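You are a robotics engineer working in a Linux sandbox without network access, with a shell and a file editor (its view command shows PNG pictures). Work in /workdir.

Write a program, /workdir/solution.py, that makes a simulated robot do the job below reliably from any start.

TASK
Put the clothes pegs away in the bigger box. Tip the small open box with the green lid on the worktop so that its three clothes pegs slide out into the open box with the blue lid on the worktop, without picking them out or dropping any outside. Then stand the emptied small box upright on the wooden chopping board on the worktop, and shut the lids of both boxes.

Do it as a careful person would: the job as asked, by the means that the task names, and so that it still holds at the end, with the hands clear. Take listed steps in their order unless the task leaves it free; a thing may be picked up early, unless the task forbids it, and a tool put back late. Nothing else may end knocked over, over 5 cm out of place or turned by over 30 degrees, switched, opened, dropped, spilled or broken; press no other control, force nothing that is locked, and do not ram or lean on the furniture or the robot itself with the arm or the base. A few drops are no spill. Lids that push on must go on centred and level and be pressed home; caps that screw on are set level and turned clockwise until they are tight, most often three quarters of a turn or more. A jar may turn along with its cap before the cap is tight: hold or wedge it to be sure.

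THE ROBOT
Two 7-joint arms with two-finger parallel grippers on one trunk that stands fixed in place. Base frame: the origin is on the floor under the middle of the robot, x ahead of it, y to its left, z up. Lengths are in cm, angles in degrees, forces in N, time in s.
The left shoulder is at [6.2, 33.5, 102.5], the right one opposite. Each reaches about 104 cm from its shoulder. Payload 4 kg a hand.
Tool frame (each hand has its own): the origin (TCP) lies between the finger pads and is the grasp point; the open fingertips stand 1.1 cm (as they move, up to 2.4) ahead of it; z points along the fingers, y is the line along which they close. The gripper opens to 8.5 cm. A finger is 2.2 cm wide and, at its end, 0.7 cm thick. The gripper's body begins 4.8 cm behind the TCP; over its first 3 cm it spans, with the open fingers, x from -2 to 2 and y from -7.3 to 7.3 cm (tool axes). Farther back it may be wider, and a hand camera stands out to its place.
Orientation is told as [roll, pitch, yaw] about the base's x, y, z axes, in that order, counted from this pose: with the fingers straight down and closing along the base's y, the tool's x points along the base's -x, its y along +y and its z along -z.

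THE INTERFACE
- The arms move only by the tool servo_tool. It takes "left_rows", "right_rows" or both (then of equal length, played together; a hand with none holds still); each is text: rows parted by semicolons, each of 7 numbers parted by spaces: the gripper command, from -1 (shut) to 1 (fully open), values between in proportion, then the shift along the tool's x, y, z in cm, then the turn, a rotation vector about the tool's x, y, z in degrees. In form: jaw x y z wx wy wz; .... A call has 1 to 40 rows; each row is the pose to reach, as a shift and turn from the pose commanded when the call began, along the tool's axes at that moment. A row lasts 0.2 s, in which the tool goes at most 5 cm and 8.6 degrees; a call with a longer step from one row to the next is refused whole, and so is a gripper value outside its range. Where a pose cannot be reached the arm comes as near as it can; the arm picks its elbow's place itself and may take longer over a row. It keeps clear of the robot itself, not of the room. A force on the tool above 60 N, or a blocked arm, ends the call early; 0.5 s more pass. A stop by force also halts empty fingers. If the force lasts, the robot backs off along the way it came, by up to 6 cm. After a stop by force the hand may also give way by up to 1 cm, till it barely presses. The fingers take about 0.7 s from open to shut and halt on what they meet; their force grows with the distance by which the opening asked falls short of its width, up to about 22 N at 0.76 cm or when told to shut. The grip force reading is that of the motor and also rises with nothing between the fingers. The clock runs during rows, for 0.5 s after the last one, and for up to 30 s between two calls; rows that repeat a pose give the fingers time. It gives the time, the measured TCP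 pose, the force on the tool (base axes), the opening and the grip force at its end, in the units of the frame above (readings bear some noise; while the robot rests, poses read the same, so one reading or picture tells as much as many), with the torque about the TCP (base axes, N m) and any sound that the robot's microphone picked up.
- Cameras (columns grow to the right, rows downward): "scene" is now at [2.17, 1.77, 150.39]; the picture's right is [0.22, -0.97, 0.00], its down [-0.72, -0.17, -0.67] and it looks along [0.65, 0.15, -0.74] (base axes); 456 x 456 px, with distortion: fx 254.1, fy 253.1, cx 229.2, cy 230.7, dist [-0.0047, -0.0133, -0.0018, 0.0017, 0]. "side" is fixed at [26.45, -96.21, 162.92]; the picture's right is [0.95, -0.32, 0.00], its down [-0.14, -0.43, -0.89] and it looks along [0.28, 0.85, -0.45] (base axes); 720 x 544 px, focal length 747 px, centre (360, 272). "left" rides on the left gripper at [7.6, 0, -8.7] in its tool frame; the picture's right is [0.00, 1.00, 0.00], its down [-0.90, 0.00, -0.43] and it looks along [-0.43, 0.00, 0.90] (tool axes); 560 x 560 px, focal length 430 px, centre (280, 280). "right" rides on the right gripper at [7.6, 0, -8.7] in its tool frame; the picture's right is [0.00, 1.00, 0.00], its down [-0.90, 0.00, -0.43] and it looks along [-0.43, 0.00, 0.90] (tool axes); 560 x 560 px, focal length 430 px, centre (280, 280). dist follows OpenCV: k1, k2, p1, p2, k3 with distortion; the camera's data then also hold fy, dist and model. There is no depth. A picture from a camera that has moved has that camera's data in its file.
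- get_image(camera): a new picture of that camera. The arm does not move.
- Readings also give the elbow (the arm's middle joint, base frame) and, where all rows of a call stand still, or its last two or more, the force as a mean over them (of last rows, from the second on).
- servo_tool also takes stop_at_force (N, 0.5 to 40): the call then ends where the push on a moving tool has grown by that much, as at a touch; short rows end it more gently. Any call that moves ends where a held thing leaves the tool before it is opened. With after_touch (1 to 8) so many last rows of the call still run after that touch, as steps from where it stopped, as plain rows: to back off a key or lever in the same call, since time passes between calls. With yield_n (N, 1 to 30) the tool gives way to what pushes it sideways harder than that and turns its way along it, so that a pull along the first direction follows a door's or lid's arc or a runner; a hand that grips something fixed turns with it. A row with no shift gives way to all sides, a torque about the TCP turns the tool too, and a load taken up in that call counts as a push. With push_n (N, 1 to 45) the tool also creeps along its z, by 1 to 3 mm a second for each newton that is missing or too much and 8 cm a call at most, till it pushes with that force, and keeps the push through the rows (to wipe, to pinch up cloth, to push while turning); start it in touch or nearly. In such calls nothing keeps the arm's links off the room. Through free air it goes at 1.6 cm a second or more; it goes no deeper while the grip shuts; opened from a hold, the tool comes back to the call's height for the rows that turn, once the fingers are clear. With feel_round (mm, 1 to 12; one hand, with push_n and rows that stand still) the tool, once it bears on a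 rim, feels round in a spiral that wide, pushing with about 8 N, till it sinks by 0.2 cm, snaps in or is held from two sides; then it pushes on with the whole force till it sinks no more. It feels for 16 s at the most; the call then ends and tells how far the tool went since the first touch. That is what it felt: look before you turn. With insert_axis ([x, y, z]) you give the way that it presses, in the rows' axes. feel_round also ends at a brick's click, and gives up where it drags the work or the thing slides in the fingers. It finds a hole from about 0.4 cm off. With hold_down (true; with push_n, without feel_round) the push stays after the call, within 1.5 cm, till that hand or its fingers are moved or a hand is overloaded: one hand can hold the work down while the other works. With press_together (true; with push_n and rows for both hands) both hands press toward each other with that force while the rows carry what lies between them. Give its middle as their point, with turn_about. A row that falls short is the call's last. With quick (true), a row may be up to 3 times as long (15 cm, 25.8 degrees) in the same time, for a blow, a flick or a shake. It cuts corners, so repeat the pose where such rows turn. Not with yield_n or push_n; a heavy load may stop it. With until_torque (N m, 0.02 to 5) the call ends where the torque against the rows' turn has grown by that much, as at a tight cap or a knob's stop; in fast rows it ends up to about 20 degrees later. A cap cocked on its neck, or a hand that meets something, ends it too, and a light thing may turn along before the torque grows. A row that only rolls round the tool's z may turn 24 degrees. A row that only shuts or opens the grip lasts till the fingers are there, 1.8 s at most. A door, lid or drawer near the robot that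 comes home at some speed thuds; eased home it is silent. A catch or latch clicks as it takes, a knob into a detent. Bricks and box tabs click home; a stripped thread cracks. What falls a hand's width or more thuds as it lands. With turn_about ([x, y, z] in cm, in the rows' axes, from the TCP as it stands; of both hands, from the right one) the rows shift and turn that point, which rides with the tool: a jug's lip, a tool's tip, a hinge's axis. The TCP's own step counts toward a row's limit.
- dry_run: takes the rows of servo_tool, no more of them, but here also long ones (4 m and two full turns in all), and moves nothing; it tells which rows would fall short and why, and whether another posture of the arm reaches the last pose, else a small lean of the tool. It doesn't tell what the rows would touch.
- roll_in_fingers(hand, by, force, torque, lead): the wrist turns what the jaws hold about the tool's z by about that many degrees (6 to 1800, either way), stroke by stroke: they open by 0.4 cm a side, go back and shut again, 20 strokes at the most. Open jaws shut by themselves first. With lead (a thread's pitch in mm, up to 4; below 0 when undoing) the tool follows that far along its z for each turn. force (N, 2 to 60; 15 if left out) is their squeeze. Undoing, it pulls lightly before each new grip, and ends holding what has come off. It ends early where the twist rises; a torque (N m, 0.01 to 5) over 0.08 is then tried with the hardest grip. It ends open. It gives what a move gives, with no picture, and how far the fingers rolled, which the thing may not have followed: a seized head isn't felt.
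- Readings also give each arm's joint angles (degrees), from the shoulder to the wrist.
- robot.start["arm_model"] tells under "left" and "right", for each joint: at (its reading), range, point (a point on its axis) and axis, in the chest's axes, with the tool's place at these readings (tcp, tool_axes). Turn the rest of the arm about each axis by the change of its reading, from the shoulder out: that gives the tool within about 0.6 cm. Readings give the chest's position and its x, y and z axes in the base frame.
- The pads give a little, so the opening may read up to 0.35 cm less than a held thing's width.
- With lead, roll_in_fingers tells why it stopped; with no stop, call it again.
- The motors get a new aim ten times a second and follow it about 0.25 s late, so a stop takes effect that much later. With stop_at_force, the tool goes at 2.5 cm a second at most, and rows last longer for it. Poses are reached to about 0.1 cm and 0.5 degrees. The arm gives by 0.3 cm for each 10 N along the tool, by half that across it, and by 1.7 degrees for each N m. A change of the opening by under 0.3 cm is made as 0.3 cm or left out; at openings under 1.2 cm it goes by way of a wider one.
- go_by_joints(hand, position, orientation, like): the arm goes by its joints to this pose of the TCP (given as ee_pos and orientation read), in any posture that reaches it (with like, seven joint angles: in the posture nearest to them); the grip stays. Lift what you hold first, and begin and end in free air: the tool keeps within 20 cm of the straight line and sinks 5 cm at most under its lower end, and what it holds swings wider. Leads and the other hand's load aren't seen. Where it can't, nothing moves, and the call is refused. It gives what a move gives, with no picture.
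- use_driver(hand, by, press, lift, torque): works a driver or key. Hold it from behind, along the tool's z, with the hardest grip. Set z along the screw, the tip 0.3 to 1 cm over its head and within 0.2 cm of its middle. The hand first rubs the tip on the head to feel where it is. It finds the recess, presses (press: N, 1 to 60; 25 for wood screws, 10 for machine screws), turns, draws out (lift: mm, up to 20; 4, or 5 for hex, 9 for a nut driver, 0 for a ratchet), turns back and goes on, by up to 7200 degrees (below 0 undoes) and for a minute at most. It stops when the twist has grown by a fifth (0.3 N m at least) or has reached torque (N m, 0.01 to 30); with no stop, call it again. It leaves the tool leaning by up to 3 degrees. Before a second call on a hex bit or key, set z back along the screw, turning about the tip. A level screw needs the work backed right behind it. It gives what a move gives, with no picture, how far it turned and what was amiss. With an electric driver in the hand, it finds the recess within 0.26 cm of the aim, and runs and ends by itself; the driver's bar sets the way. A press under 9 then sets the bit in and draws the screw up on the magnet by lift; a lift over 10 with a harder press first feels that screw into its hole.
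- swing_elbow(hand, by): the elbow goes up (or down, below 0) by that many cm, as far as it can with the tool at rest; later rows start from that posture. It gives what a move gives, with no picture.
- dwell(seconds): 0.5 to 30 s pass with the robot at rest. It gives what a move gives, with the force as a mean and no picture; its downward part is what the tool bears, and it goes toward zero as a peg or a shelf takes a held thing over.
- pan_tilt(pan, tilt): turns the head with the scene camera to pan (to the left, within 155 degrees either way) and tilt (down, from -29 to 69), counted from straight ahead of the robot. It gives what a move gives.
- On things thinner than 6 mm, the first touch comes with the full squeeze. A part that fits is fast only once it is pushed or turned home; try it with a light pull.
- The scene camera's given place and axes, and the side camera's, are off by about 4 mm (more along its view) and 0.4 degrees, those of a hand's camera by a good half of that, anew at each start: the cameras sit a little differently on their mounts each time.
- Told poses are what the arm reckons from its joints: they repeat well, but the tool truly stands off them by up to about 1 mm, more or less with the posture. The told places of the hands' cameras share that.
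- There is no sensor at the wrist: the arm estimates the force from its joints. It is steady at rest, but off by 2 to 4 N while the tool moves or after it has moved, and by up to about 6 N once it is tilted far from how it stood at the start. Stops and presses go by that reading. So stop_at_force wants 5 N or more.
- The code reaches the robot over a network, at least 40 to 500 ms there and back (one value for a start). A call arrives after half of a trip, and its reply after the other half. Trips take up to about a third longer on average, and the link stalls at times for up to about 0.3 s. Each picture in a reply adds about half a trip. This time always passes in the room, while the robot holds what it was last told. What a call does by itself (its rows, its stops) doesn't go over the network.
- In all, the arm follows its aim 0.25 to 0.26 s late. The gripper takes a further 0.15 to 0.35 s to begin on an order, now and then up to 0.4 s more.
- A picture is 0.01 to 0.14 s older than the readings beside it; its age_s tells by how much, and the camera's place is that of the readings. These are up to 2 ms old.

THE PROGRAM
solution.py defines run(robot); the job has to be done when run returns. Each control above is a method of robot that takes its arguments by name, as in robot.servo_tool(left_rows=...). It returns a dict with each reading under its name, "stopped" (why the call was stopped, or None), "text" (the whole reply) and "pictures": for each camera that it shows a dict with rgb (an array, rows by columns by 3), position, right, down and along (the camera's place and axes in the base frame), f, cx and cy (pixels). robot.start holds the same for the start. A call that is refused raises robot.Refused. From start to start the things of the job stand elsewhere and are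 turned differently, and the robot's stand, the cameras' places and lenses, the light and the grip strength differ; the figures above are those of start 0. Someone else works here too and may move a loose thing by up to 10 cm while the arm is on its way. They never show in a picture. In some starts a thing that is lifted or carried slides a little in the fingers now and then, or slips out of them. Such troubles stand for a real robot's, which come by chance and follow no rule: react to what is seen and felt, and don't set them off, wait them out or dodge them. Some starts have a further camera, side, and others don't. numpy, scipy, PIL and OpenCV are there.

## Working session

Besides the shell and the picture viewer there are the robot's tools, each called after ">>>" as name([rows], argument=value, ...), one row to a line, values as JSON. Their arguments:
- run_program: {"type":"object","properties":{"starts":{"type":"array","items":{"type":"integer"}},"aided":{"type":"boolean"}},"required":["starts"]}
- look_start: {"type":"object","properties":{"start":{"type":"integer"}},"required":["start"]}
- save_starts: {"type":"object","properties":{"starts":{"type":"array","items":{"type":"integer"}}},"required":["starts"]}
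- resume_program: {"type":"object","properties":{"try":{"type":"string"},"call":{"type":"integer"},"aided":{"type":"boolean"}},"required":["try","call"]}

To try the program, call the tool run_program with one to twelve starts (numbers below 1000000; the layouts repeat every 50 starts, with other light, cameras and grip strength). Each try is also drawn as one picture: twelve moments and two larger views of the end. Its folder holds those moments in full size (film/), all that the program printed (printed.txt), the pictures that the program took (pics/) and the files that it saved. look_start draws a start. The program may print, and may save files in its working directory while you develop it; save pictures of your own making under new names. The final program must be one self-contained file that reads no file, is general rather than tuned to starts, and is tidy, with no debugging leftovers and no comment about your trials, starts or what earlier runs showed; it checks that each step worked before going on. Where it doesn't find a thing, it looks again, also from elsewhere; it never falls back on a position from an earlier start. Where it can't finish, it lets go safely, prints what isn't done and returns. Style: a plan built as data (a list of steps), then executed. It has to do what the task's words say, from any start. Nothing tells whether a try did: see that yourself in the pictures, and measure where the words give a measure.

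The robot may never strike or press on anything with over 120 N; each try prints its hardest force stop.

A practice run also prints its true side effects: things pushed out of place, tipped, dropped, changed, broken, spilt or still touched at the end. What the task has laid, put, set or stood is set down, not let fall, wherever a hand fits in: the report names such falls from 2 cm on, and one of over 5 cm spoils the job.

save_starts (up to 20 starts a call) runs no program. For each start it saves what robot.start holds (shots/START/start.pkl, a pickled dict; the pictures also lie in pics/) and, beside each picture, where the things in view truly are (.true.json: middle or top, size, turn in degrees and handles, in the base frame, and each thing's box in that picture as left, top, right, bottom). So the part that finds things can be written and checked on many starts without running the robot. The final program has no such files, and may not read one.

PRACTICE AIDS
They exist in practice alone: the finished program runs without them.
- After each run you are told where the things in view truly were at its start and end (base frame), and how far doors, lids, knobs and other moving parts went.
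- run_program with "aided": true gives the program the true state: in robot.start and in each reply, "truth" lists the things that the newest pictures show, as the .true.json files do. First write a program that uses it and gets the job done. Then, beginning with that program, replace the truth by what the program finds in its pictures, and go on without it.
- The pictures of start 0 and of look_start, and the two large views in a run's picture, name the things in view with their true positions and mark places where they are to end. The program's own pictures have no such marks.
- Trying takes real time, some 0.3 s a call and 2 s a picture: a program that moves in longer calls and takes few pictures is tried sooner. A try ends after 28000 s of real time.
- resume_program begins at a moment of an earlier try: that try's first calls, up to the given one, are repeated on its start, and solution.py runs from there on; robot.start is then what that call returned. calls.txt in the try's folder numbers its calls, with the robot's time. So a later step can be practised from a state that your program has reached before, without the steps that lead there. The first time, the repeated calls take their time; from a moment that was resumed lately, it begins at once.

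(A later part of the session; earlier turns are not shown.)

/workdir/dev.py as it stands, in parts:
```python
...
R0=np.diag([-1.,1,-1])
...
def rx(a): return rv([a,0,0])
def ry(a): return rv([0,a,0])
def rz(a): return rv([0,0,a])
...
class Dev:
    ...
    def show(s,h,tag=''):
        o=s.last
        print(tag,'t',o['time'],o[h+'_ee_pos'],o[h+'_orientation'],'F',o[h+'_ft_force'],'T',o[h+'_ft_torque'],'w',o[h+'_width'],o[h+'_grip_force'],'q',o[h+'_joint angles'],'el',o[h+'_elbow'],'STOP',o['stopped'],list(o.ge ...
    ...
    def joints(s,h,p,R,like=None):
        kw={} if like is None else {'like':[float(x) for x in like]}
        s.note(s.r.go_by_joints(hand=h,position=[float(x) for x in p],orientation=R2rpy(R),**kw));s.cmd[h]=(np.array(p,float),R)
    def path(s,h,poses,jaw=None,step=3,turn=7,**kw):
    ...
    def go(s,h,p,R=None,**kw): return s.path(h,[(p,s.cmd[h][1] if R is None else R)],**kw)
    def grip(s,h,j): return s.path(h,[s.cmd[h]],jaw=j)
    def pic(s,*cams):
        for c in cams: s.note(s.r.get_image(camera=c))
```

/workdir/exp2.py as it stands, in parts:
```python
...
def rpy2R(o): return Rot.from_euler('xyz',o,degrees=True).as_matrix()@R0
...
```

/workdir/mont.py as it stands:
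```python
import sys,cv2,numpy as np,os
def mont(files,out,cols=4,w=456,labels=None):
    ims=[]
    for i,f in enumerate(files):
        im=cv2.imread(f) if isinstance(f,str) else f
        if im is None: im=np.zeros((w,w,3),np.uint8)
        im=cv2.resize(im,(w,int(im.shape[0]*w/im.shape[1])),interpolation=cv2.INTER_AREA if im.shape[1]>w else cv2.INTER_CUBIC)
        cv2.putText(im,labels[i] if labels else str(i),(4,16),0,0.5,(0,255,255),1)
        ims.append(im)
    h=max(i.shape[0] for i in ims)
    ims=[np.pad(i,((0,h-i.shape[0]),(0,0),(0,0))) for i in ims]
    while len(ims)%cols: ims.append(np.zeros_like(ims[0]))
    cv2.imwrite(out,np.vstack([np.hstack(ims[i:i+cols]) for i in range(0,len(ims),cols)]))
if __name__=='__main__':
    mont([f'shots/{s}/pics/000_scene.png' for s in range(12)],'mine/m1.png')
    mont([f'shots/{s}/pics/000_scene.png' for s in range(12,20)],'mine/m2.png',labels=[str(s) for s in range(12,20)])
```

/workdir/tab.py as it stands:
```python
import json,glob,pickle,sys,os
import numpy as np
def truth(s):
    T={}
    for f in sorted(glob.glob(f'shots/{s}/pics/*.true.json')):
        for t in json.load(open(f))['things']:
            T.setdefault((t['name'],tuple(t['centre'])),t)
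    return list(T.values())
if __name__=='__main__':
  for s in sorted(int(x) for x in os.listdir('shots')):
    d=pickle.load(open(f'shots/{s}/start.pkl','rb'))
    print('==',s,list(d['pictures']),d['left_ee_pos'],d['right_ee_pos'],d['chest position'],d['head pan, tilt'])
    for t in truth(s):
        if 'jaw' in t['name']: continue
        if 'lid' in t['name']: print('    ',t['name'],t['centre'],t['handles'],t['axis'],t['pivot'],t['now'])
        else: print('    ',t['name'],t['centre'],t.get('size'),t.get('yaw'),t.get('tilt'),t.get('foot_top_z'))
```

```bash
cd /workdir && sed -E 's/ T \[[^]]*\]//; s/ el \[[^]]*\]//; s/"(right|left) joints allow[^"]*"//; s/STOP None \[\] //' runs/006_start9/printed.txt | cut -c1-210 | head -78; python3 -c "
from mont import *
import glob
f=sorted(glob.glob('runs/006_start9/pics/*.png'))[8:20]
mont(f,'mine/m.png',cols=4,w=400,labels=[x.split('/')[-1] for x in f])
"
```

```text
     snack box [53.1, 2.9, 94.2] 14.0 0 None
     clothes peg [52.6, 4.9, 92.9] 13.0 0 None
     clothes peg [53.0, 3.0, 92.9] 13.0 0 None
     clothes peg [53.5, 1.1, 92.9] 13.0 0 None
 t 17.0 [50.43, 2.19, 94.26] [0.1, 69.9, -165.9] F [-0.4, -2.0, -1.6] w 8.51 0.1 q [47.3, 39.7, -17.1, 129.5, -51.4, -70.1, 17.3] []
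 t 18.8 [50.41, 2.16, 94.26] [0.5, 69.9, -165.5] F [-0.4, -1.8, -1.5] w 8.02 40.3 q [47.3, 39.7, -17.1, 129.5, -51.4, -70.2, 17.4] []
     snack box [53.4, 2.9, 116.3] 14.0 0 None
 t 27.1 [64.57, -14.3, 108.31] [-58.5, -1.6, 101.2] F [0.3, -0.9, -1.7] w 8.02 40.3 q [57.6, 16.6, 45.1, 114.0, -134.2, 6.7, 31.7] []
90 t 28.7 [64.69, -15.04, 108.69] [-61.8, -9.8, 96.6] F [0.6, -0.4, -3.4] w 8.02 40.7 q [64.6, 19.0, 55.7, 117.5, -144.5, 14.4, 31.0] []
     clothes peg [68.3, -14.5, 105.3] -11.0 90 None
     clothes peg [67.8, -14.4, 104.5] -11.0 90 None
     clothes peg [67.4, -14.3, 103.6] -11.0 90 None
100 t 30.4 [64.68, -15.73, 109.01] [-63.7, -17.9, 92.0] F [0.7, 0.0, -2.6] w 8.02 40.1 q [66.7, 20.1, 58.6, 119.9, -154.6, 18.6, 30.8] []
     clothes peg [68.5, -15.0, 105.8] -11.0 98 None
     clothes peg [68.0, -14.8, 104.9] -11.0 98 None
     clothes peg [67.6, -14.5, 104.1] -11.0 98 None
110 t 33.0 [64.58, -16.48, 109.04] [-65.6, -26.8, 87.7] F [-0.5, -0.1, -3.2] w 8.02 39.8 q [69.3, 22.7, 62.8, 123.0, -160.6, 24.9, 24.8] []
     clothes peg [68.5, -15.6, 106.0] -11.0 107 None
     clothes peg [68.1, -15.2, 105.2] -11.0 107 None
     clothes peg [67.7, -14.8, 104.4] -11.0 107 None
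120 t 35.5 [64.45, -17.32, 109.17] [-67.0, -35.1, 83.7] F [1.0, -1.2, -2.8] w 8.02 40.8 q [72.8, 26.6, 68.4, 125.5, -163.2, 30.2, 14.8] []
     clothes peg [72.8, -17.0, 92.9] -96.0 90 None
     clothes peg [66.9, -20.9, 100.3] 50.0 137 None
     clothes peg [61.7, -18.4, 93.5] 164.0 180 None
130 t 37.3 [64.3, -18.08, 109.08] [-67.2, -44.0, 78.4] F [0.2, 0.1, -1.2] w 8.02 40.1 q [75.4, 30.8, 72.3, 127.4, -167.5, 33.6, 4.8] []
     clothes peg [72.8, -17.0, 92.9] -96.0 90 None
     clothes peg [66.9, -20.7, 93.5] 22.0 180 None
     clothes peg [61.7, -18.4, 93.5] 164.0 180 None
140 t 39.0 [64.05, -18.76, 108.84] [-66.4, -52.4, 73.1] F [1.0, -1.3, -1.0] w 8.02 40.8 q [77.4, 35.4, 75.4, 128.9, -170.6, 36.1, -6.1] []
     clothes peg [72.8, -17.0, 92.9] -96.0 90 None
     clothes peg [66.9, -20.7, 93.5] 22.0 180 None
     clothes peg [61.7, -18.4, 93.5] 164.0 180 None
150 t 40.8 [63.72, -19.38, 108.55] [-64.1, -61.2, 65.8] F [1.0, -1.9, -1.7] w 8.02 40.2 q [79.3, 39.8, 77.1, 130.0, -176.3, 36.8, -15.8] []
     clothes peg [72.8, -17.0, 92.9] -96.0 90 None
     clothes peg [66.9, -20.7, 93.5] 22.0 180 None
     clothes peg [61.7, -18.4, 93.5] 164.0 180 None
 t 46.7 [62.41, -12.64, 115.84] [0.3, 69.9, 169.2] F [0.1, -1.9, -1.5] w 8.02 40.0 q [97.6, 45.8, 96.0, 107.7, -38.1, 12.2, -8.3] []
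 t 56.8 [52.65, 33.93, 96.9] [-0.7, 70.0, -135.6] F [0.9, -1.6, -0.7] w 8.02 40.0 q [56.6, 49.0, -6.6, 87.7, 146.8, 31.5, -151.8] []
 t 58.1 [52.75, 33.88, 95.69] [-0.5, 69.9, -135.5] F [1.0, -1.0, -0.7] w 8.02 40.3 q [54.2, 50.5, -10.5, 87.7, 146.9, 33.7, -149.4] []
     snack box [55.0, 36.0, 95.6] 45.0 0 None
     snack box [54.9, 36.1, 95.5] 45.0 0 None
 t 83.6 [67.29, -4.51, 108.93] [0.1, -35.1, 0.0] F [0.9, 1.1, 5.0] w 0.0 22.7 q [34.1, 29.7, 2.0, 69.0, 21.5, 52.8, 138.7] []
80 t 86.6 [65.71, -12.41, 110.67] [0.1, -34.8, 0.0] F [0.1, -0.5, -0.3] w 0.0 22.5 q [25.8, 22.1, -0.1, 77.7, 19.0, 49.7, 145.7] []
     lunch box [65.8, -19.8, 95.0] -10.0 0 None
     lunch box lid [66.8, -14.1, 104.3] None None 87.1
40 t 89.0 [64.5, -19.14, 107.33] [0.1, -34.8, 0.0] F [0.8, -0.5, -1.0] w 0.0 22.4 q [17.8, 18.3, -1.0, 89.6, 16.9, 39.9, 151.5] []
     lunch box [65.8, -19.8, 95.0] -10.0 0 None
     lunch box lid [66.1, -18.1, 102.6] None None 44.6
10 t 91.1 [63.98, -21.67, 102.54] [0.1, -34.8, 0.0] F [-0.2, -0.3, 0.1] w 0.0 22.7 q [15.1, 19.2, -0.6, 97.7, 17.8, 30.4, 151.7] []
     lunch box [65.8, -19.8, 95.0] -10.0 0 None
     lunch box lid [65.8, -19.8, 99.3] None None 8.9
0.8 t 92.3 [63.98, -21.8, 101.2] [0.2, -35.0, 0.0] F [1.2, -0.3, 2.6] w 0.0 30.6 q [17.1, 19.9, 2.4, 99.6, 16.7, 27.4, 152.4] [, 'heard: click']
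     lunch box [65.9, -19.8, 95.0] -10.0 0 None
     lunch box lid [65.9, -19.9, 98.3] None None -0.0
0.5 t 93.6 [63.97, -21.8, 101.19] [0.3, -35.3, 0.0] F [0.4, -0.1, 6.1] w 0.0 31.2 q [17.0, 19.8, 2.4, 99.9, 16.8, 26.9, 152.3] []
     lunch box [65.9, -19.8, 95.0] -10.0 0 None
     lunch box lid [65.9, -19.9, 98.3] None None -0.0
0.3 t 94.8 [63.97, -21.81, 101.18] [0.3, -35.4, 0.0] F [-0.5, -0.3, 8.6] w 0.0 30.7 q [17.1, 19.8, 2.5, 100.1, 16.9, 26.7, 152.2] []
     lunch box [65.9, -19.8, 95.0] -10.0 0 None
     lunch box lid [65.9, -20.0, 98.3] None None -0.0
0.1 t 96.1 [63.97, -21.81, 101.17] [0.3, -35.5, -0.1] F [-1.1, -0.4, 11.0] w 0.0 30.7 q [17.1, 19.8, 2.5, 100.2, 17.1, 26.4, 152.0] []
     lunch box [65.9, -19.8, 95.0] -10.0 0 None
     lunch box lid [65.9, -20.0, 98.3] None None -0.0
-0.1 t 97.3 [63.98, -21.81, 101.16] [0.3, -35.7, -0.1] F [-1.8, -0.5, 13.6] w 0.0 31.0 q [17.1, 19.8, 2.6, 100.3, 17.2, 26.2, 151.9] []
     lunch box [65.9, -19.8, 95.0] -10.0 0 None
     lunch box lid [65.9, -20.0, 98.3] None None -0.0
-0.3 t 98.6 [63.98, -21.81, 101.16] [0.3, -35.8, -0.1] F [-2.3, -1.6, 16.0] w 0.0 30.9 q [17.4, 19.8, 2.8, 100.5, 17.4, 26.0, 151.6] []
     lunch box [65.9, -19.8, 95.0] -10.0 0 None
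     lunch box lid [65.9, -20.0, 98.3] None None -0.0
-0.5 t 99.8 [63.99, -21.81, 101.15] [0.4, -35.9, -0.1] F [-3.6, -1.0, 18.5] w 0.0 31.1 q [17.3, 19.7, 2.7, 100.6, 17.4, 25.7, 151.6] []
     lunch box [66.0, -19.8, 95.0] -10.0 0 None
     lunch box lid [65.9, -19.9, 98.3] None None -0.0
     lunch box [65.9, -19.8, 95.0] -10.0 0 None
     lunch box lid [65.9, -20.0, 98.3] None None -0.0
 t 107.7 [49.22, 35.74, 104.82] [0.1, -20.3, 0.1] F [0.1, -1.7, 0.4] w 0.0 32.9 q [104.4, -27.8, 82.6, 107.2, 39.4, 60.8, 146.8] []
80 t 110.0 [53.24, 31.76, 106.85] [0.1, -20.3, 0.1] F [0.2, 0.7, 0.3] w 0.0 32.7 q [119.8, -27.6, 91.7, 98.3, 39.8, 65.1, 144.2] []
     snack box [54.9, 36.1, 95.5] 45.0 0 None
     snack box lid [50.8, 40.2, 101.7] None None 114.8
```

View /workdir/mine/m.png

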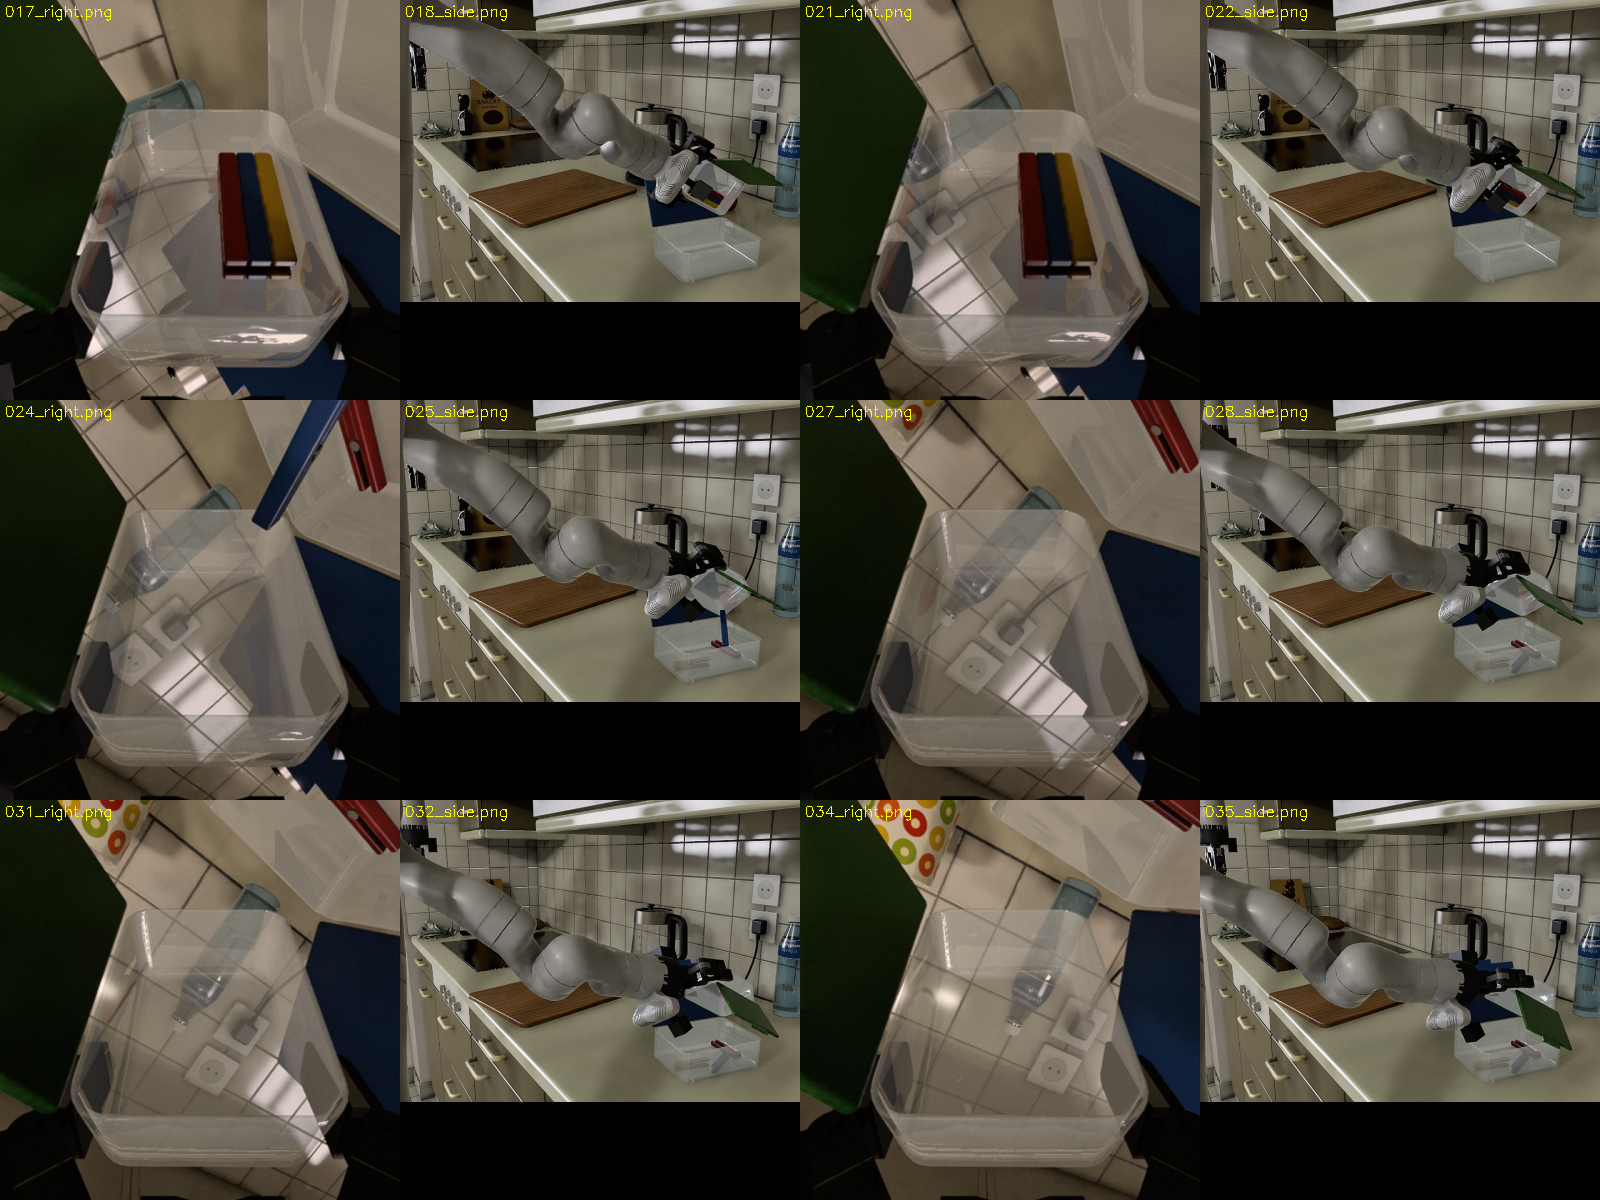

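```bash
cd /workdir && cat > vis.py <<'E'
import numpy as np,cv2,json,pickle
from dev import *
def load(f):
    c=json.load(open(f.replace('.png','.json')));c={k:(np.array(v) if isinstance(v,list) else v) for k,v in c.items()}
    c['rgb']=cv2.imread(f)[:,:,::-1].copy();return c
def proj(c,P):
    d=np.asarray(P,float)-c['position'];z=d@c['along'];x=d@c['right']/z;y=d@c['down']/z
    if 'dist' in c:
        k1,k2,p1,p2,k3=c['dist'];r=x*x+y*y;g=1+k1*r+k2*r*r+k3*r**3
        x,y=x*g+2*p1*x*y+p2*(r+2*x*x),y*g+p1*(r+2*y*y)+2*p2*x*y
    return np.stack([c['cx']+c['f']*x,c['cy']+c.get('fy',c['f'])*y],-1)
def line(im,c,a,b,col,k=1):
    P=np.linspace(a,b,20);P=P[(P-c['position'])@c['along']>3]
    if len(P)>1: cv2.polylines(im,[np.round((proj(c,P)*k)*16).astype(np.int32)],False,col,1,cv2.LINE_AA,4)
def box(im,c,lo,hi,col,R=np.eye(3),p=np.zeros(3),k=1):
    import itertools
    V=[np.array(v) for v in itertools.product(*zip(lo,hi))]
    for i in range(8):
        for b in (1,2,4):
            if not i&b: line(im,c,R@V[i]+p,R@V[i|b]+p,col,k)
def big(c,k): return cv2.resize(c['rgb'][:,:,::-1],None,fx=k,fy=k,interpolation=cv2.INTER_CUBIC)
E
cat > t2.py <<'E'
from vis import *
from mont import mont
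from tab import truth
out=[]
for s,cam in ((0,'side'),(17,'side'),(3,'side'),(13,'scene'),(2,'side'),(11,'scene')):
    c=load(f'shots/{s}/pics/000_{cam}.png');k=1 if cam=='side' else 1.6;im=big(c,k)
    S=[t for t in truth(s) if t['name']=='snack box'][0]['centre'];N=np.array([S[0]+12,S[1]-3.5,0])
    line(im,c,N+[-29,-100,92],N+[-29,100,92],(0,0,255),k)
    line(im,c,N+[43,-100,92],N+[43,100,92],(0,0,255),k)
    line(im,c,N+[0,-100,140],N+[0,100,140],(0,255,0),k)
    line(im,c,N+[0,-100,135],N+[0,100,135],(255,0,0),k)
    line(im,c,N+[0,-100,145],N+[0,100,145],(255,0,255),k)
    box(im,c,N+[-6,-52,115],N+[0,-42,155],(0,255,255),k=k)
    out.append(im)
mont(out,'mine/m.png',cols=3,w=660)
E
python3 t2.py
```

```text
(no output)
```

View /workdir/mine/m.png

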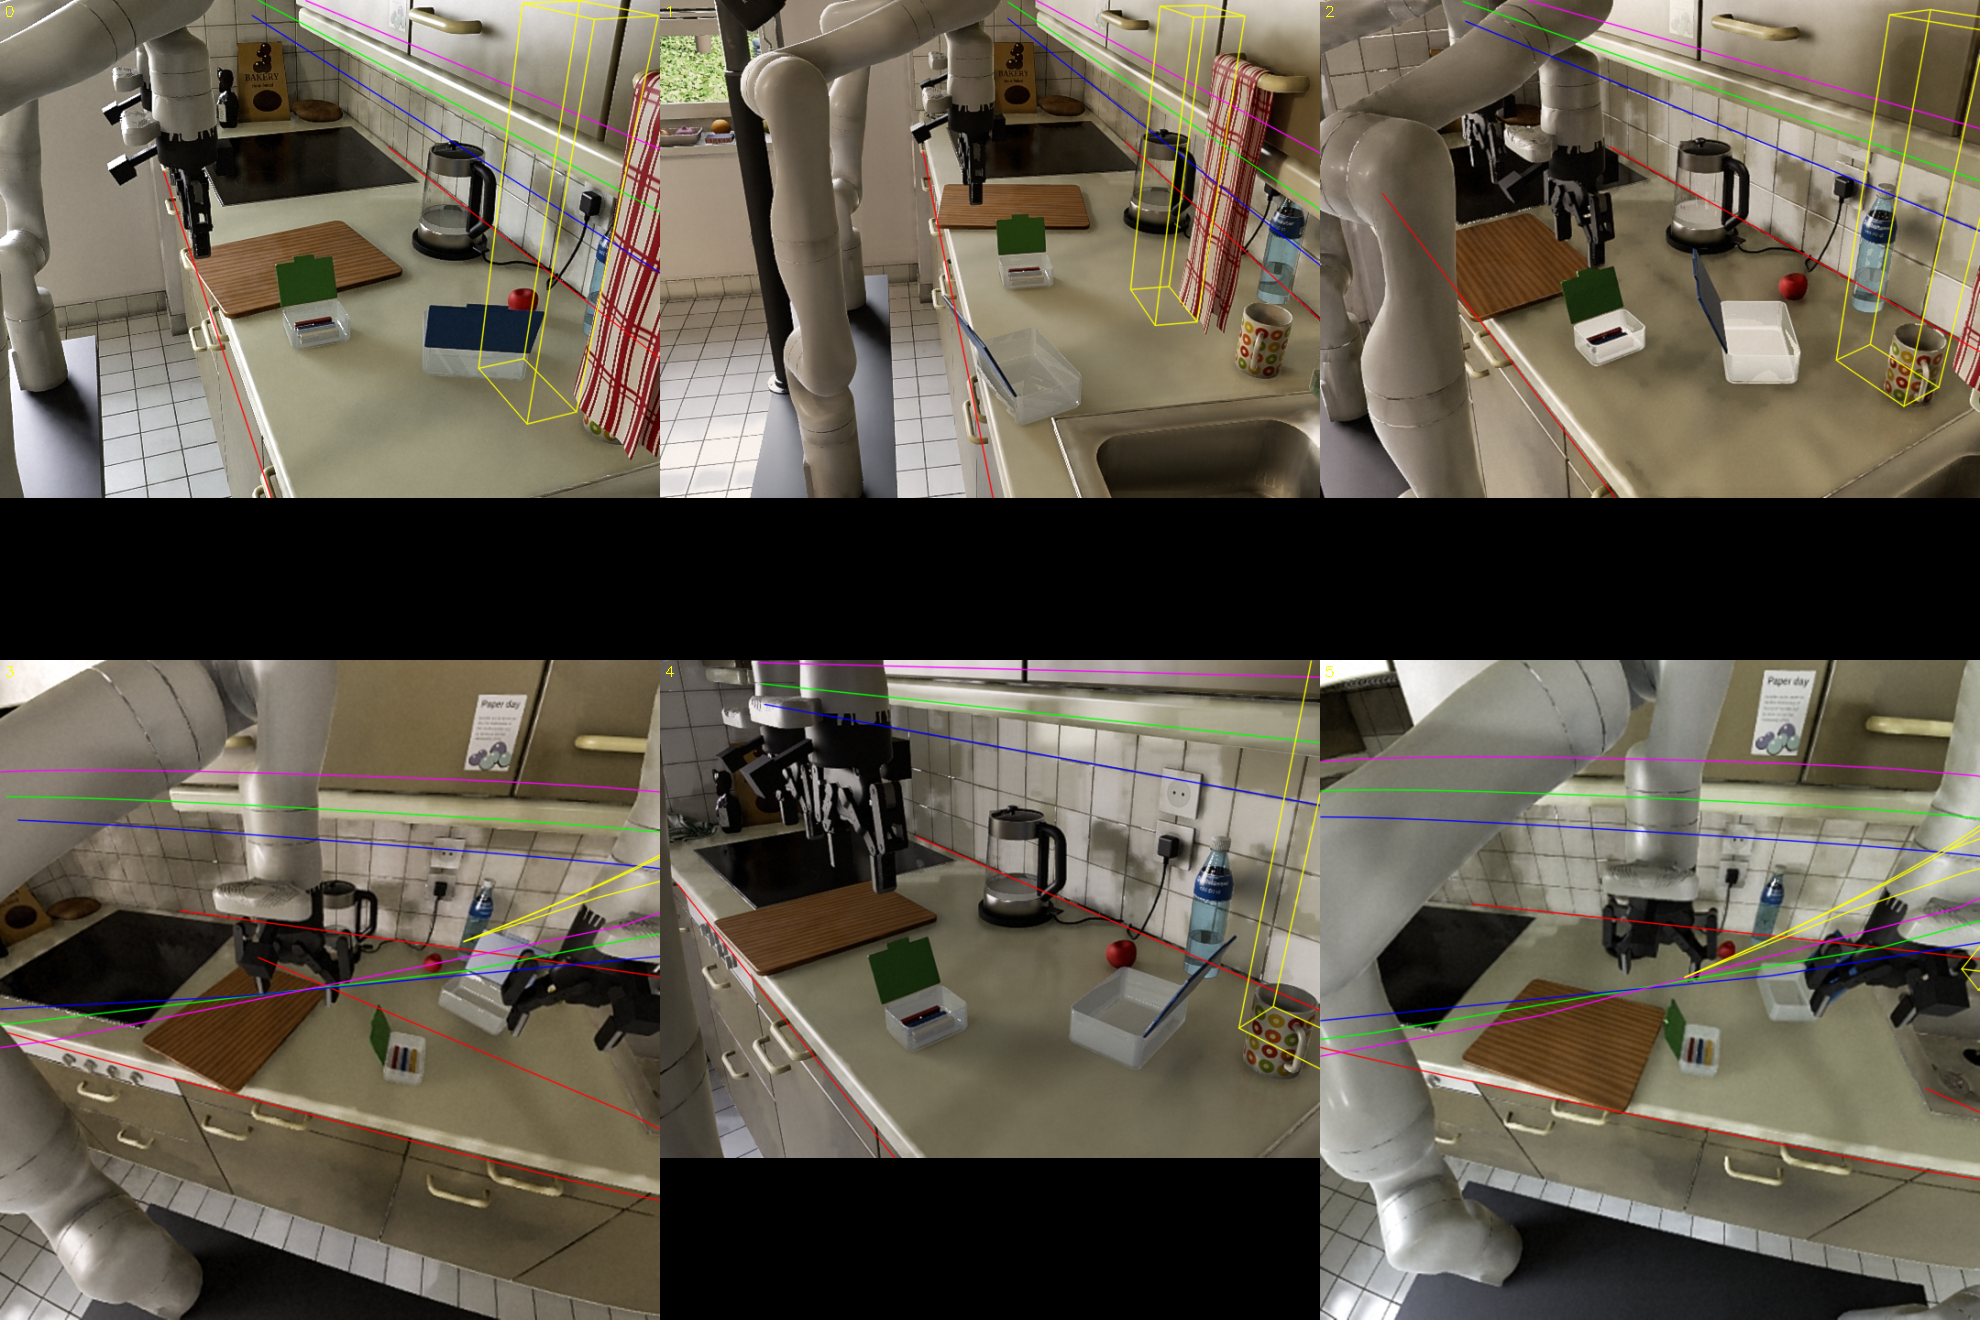

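```bash
cd /workdir && cat > t3.py <<'E'
from vis import *
from mont import mont
from tab import truth
import re
# towel: carve a voxel plane by red colour
for s in range(40):
    c=load(f'shots/{s}/pics/000_side.png');im=c['rgb'].astype(float)
    S=[t for t in truth(s) if t['name']=='snack box'][0]['centre'];N=np.array([S[0]+12,S[1]-3.5,0])
    m=((im[...,0]>1.8*im[...,1])&(im[...,0]>1.7*im[...,2])&(im[...,0]>60)&(im[...,2]>0.8*im[...,1])).astype(np.uint8)
    m2=cv2.morphologyEx(m,cv2.MORPH_CLOSE,np.ones((15,15)))
    n,lab,st,_=cv2.connectedComponentsWithStats(m2)
    for i in range(1,n):
        if st[i,4]>6000:
            v,u=np.nonzero((lab==i)&(m>0));d=c['along']+np.outer((u-c['cx'])/c['f'],c['right'])+np.outer((v-c['cy'])/c['f'],c['down'])
            P=c['position']+d*((N[0]-4-c['position'][0])/d[:,:1])-N
            print(s,c['position']-N,'y',np.percentile(P[:,1],[1,99]),'z',np.percentile(P[:,2],[1,99]))
HAND=[((-1.1,4,-2.8),(1.1,5.1,1.4)),((-1.4,4,-4.8),(1.4,6.6,-2.8)),((-2,-7.3,-7.8),(2,7.3,-4.8)),((-2,-6.5,-10),(2,6.5,-7.8)),((-3.8,-3.8,-14),(3.8,3.8,-6.5)),
((-4,-4,-31),(4,4,-14)),((3.5,-4.7,-19),(8,4.7,-14.3)),((6,-2.2,-11.5),(10,2.2,-7.5))]
out=[]
def hand(f,h=None,pose=None,k=4):
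    c=load(f);im=big(c,k);p,R=pose
    for lo,hi in HAND: box(im,c,lo,hi,(0,255,255),R,p,k)
    u,v=(proj(c,p-R[:,2]*10)*k).astype(int);w=int(c['f']*k*20/np.linalg.norm(p-c['position']))
    im=np.pad(im,((w,w),(w,w),(0,0)));out.append(im[v:v+2*w,u:u+2*w])
for s,cam,h in ((0,'side','right'),(1,'side','right'),(14,'side','right'),(5,'scene','left'),(17,'side','right')):
    d=pickle.load(open(f'shots/{s}/start.pkl','rb'));hand(f'shots/{s}/pics/000_{cam}.png',pose=(np.array(d[h+'_ee_pos']),rpy2R(d[h+'_orientation'])))
hand('runs/003_start1/pics/020_side.png',pose=(np.array([44.45, 4.99, 104.01]),rpy2R([-0.3, 69.9, 179.7])))
mont(out,'mine/m.png',cols=3,w=560)
E
python3 t3.py
```

```text
0 [-42.55 -97.71 162.92] y [-65.22 -55.92] z [120.95 150.97]
11 [-53.98 -98.32 165.55] y [-64.81 -55.39] z [120.88 150.99]
17 [ -39.89 -126.68  165.25] y [-66.73 -54.87] z [120.96 151.03]
27 [-22.54 -86.68 155.  ] y [-65.12 -54.96] z [120.48 149.06]
30 [-26.18 -84.07 153.47] y [-61.01 -55.33] z [120.32 131.07]
39 [ -73.14 -114.07  163.96] y [-63.52 -54.86] z [121.39 151.13]
```

View /workdir/mine/m.png

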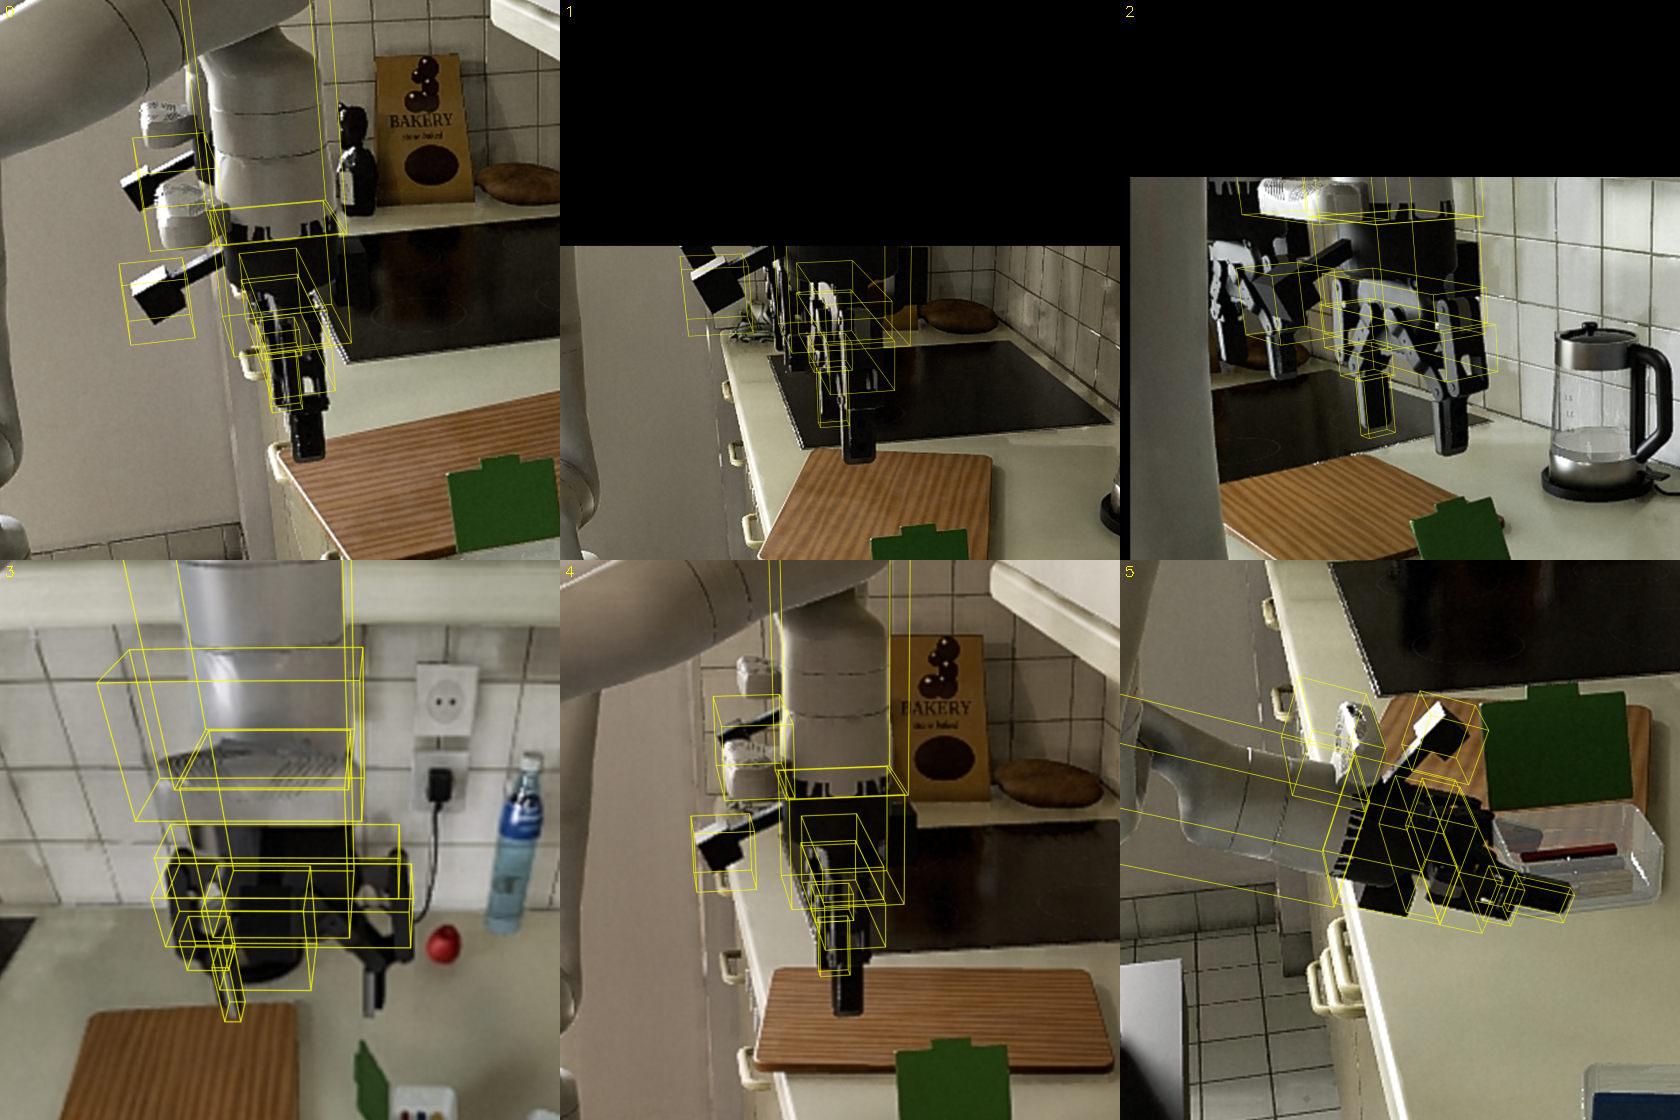

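```bash
cd /workdir && cat dev.py > solution.py; cat >> solution.py <<'E'
def run(robot):
    d=Dev(robot);h='right';L=[]
    # left camera looks along -y
    d.go(h,[42,-12,122],R0)
    Rl=rx(-65)@rz(-90)@R0
    d.joints('left',[42,14,126],Rl);d.show('left')
    for a,j in ((0,1),(-90,0.88),(-90,-1),(-135,-1),(-180,-1)):
        d.go(h,[42,-12,116],rz(a)@R0,jaw=j);d.grip(h,j);d.pic('left');L.append((d.last[h+'_ee_pos'],d.last[h+'_orientation']))
    json.dump(L,open('poses.json','w'))
    d.joints('left',[25,55,124],R0)
    d.go(h,[42,-12,122],R0,jaw=1)
    d.joints(h,[58,-22,104],rz(10)@ry(-70)@rz(180)@R0,[60,44,-22,117,-79,-82,24])
    for phi in (15,20,25,30):
        d.go(h,[58,-22,97],rz(10)@ry(phi-90)@rz(180)@R0)
        d.go(h,[58,-22,92.5],step=0.2,stop_at_force=6);d.show(h,phi)
        d.go(h,[58,-22,97])
E
```

```text
(no output)
```

>>> run_program(starts=[0])

```text
start 0: the program ran to its end; ended at 81 s after 32 calls; force stops 0; side effects: none; picture: runs/007_start0/film.png
truly, at the start (base frame, cm): snack box middle [57.0, 5.0, 94.2], turned 0.0 degrees; lunch box middle [80.4, -10.3, 95.0], turned 156.0 degrees; clothes peg middle [57.0, 7.0, 92.9], turned 0.0 degrees; clothes peg middle [57.0, 5.0, 92.9], turned 0.0 degrees; clothes peg middle [57.0, 3.0, 92.9], turned 0.0 degrees; bamboo chopping board middle [59.8, 32.5, 92.6], turned -171.0 degrees; snack box lid middle [57.0, 10.9, 100.4], turned to 115.0 degrees (shut 0.0, open 115.0); lunch box lid middle [76.8, -18.2, 103.7], turned to 115.0 degrees (shut 0.0, open 115.0); clothes peg jaw middle [57.0, 7.0, 93.8], turned to -0.0 degrees (shut 0.0, open 13.0); clothes peg jaw middle [57.0, 5.0, 93.8], turned to -0.0 degrees (shut 0.0, open 13.0); clothes peg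 jaw middle [57.0, 3.0, 93.8], turned to -0.0 degrees (shut 0.0, open 13.0); sticky note middle [68.9, 1.5, 150.5], turned -90.0 degrees
truly, at the end (base frame, cm): snack box middle [57.0, 5.0, 94.2], turned 0.0 degrees; lunch box middle [80.4, -10.3, 95.0], turned 156.0 degrees; clothes peg middle [57.0, 7.0, 92.9], turned 0.0 degrees; clothes peg middle [57.0, 5.0, 92.9], turned 0.0 degrees; clothes peg middle [57.0, 3.0, 92.9], turned 0.0 degrees; bamboo chopping board middle [59.8, 32.5, 92.6], turned -171.0 degrees; snack box lid middle [57.0, 10.9, 100.4], turned to 115.0 degrees (shut 0.0, open 115.0); lunch box lid middle [76.8, -18.2, 103.7], turned to 115.0 degrees (shut 0.0, open 115.0); food box cupboard drawer middle [65.0, -21.5, 79.3], slid to 0.0 (shut 0.0, open 41.0); clothes peg jaw middle [57.0, 3.0, 93.8], turned to -0.0 degrees (shut 0.0, open 13.0); clothes peg jaw middle [57.0, 5.0, 93.8], turned to -0.0 degrees (shut 0.0, open 13.0); clothes peg jaw middle [57.0, 7.0, 93.8], turned to -0.0 degrees (shut 0.0, open 13.0); spotted mug middle [91.0, -33.6, 97.4], turned -130.0 degrees
truly, parts that move: snack box lid turns from 0 (shut) to 115 (open) degrees: 115 at the start, 115 to 115 on the way, 115 at the end; lunch box lid turns from 0 (shut) to 115 (open) degrees: 115 at the start, 115 to 115 on the way, 115 at the end; clothes peg jaw turns from 0 (shut) to 13 (open) degrees: -0 at the start, -0 to -0 on the way, -0 at the end; clothes peg jaw turns from 0 (shut) to 13 (open) degrees: -0 at the start, -0 to -0 on the way, -0 at the end; clothes peg jaw turns from 0 (shut) to 13 (open) degrees: -0 at the start, -0 to -0 on the way, -0 at the end; food box cupboard drawer slides from 0 (shut) to 410 (open) mm: 0 at the start, 0 to 0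 on the way, 0 at the end
.0, -90.8] F [-0.4, -1.7, 1.4] T [0.21, 0.04, -0.04] w 8.5 0.0 q [-36.3, 9.9, -26.5, 90.3, -59.3, 94.5, -77.4] el [11.21, 37.59, 144.01] STOP None [] []
15 t 59.1 [58.15, -21.91, 94.88] [-0.3, 74.5, -170.3] F [2.8, -1.7, -0.2] T [0.22, 0.19, 0.22] w 8.46 0.0 q [-31.5, 89.1, -87.2, 144.9, -14.6, -102.3, 84.0] el [41.3, -55.99, 103.79] STOP stopped in row 13 (right hand): the force on the tool changed by as much as was asked; the commanded pose now lies on the row's line, as far along as the tool got [] ["right joints allow a turn about the tool's z of: [300.0, -130.0]", "stopped in row 13 (right hand): the force on the tool changed by as much as was asked; the commanded pose now lies on the row's line, as far along as the tool got"]
20 t 65.4 [58.01, -22.03, 94.06] [0.2, 69.6, -169.7] F [1.1, -3.3, 1.8] T [0.23, 0.37, 0.42] w 8.46 0.1 q [-32.3, 86.1, -89.8, 143.6, -23.3, -99.3, 83.1] el [40.8, -56.42, 105.89] STOP stopped in row 18 (right hand): the force on the tool changed by as much as was asked; the commanded pose now lies on the row's line, as far along as the tool got [] ["right joints allow a turn about the tool's z of: [300.0, -170.0]", "stopped in row 18 (right hand): the force on the tool changed by as much as was asked; the commanded pose now lies on the row's line, as far along as the tool got"]
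25 t 72.2 [57.99, -21.95, 93.43] [0.0, 65.6, -170.0] F [0.9, -1.9, 1.8] T [0.14, 0.34, 0.33] w 8.46 0.4 q [-32.6, 84.0, -92.0, 141.7, -30.4, -96.8, 83.1] el [40.61, -56.5, 107.52] STOP stopped in row 21 (right hand): the force on the tool changed by as much as was asked; the commanded pose now lies on the row's line, as far along as the tool got [] ["right joints allow a turn about the tool's z of: [290.0, -310.0]", "stopped in row 21 (right hand): the force on the tool changed by as much as was asked; the commanded pose now lies on the row's line, as far along as the tool got"]
30 t 79.3 [57.99, -22.03, 93.47] [0.0, 60.3, -170.0] F [0.4, -1.2, 2.9] T [0.11, 0.29, 0.18] w 8.46 0.3 q [-33.6, 81.1, -96.1, 138.6, -40.4, -93.2, 85.1] el [39.78, -57.01, 109.6] STOP stopped in row 21 (right hand): the force on the tool changed by as much as was asked; the commanded pose now lies on the row's line, as far along as the tool got [] ["right joints allow a turn about the tool's z of: [290.0, -300.0]", "stopped in row 21 (right hand): the force on the tool changed by as much as was asked; the commanded pose now lies on the row's line, as far along as the tool got"]
```

```bash
cd /workdir && ls runs/007_start0 runs/007_start0/pics | grep -v "json$" | tr '\n' ' '; cat > t4.py <<'E'
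from vis import *
from mont import mont
import glob
L=json.load(open(glob.glob('runs/007_start0/**/poses.json',recursive=True)[0]))
fs=sorted(glob.glob('runs/007_start0/pics/*left.png'))[1:]
out=[]
for f,(p,o) in zip(fs,L):
    c=load(f);im=c['rgb'][:,:,::-1];R=rpy2R(o);p=np.array(p)
    # rectify on the plane through the tool axis that faces the camera
    a=R[:,0] if abs(R[0,0])>abs(R[0,1]) else R[:,1]
    if abs(R[0,0])<0.9 and abs(R[0,1])<0.9: a=np.array([1.,0,0])
    k=22;U,V=np.meshgrid(np.arange(-12,12,1/k),np.arange(-22,4,1/k))
    uv=proj(c,p+U[...,None]*a+V[...,None]*R[:,2]).astype(np.float32)
    r=cv2.remap(im,uv[...,0],uv[...,1],cv2.INTER_CUBIC);r=(255*(r/255.)**0.55).astype(np.uint8)
    for x in range(-12,12,2):
        cv2.line(r,((x+12)*k,0),((x+12)*k,999),(0,200,255) if x else (0,0,255),1);cv2.putText(r,str(x),((x+12)*k+2,26*k-4),0,0.4,(0,0,255))
    for z in range(-22,4,2):
        cv2.line(r,(0,(z+22)*k),(999,(z+22)*k),(0,200,255) if z else (0,0,255),1);cv2.putText(r,str(z),(2,(z+22)*k-2),0,0.4,(0,0,255))
    out.append(r);print(c['position'],a)
mont([out[i] for i in (0,1,2,4)],'mine/m.png',cols=2,w=700)
E
python3 t4.py
```

```text
runs/007_start0: calls.txt film film.png pics printed.txt solution.py  runs/007_start0/pics: 000_left.png 000_right.png 000_scene.png 000_side.png 006_left.png 010_left.png 013_left.png 017_left.png 020_left.png [ 42.07  25.05 122.78] [-1.  0.  0.]
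[ 42.07  25.05 122.78] [ 1.  0. -0.]
[ 42.07  25.05 122.78] [ 1.  0. -0.]
[ 42.07  25.05 122.78] [1. 0. 0.]
[ 42.07  25.05 122.78] [1. 0. 0.]
```

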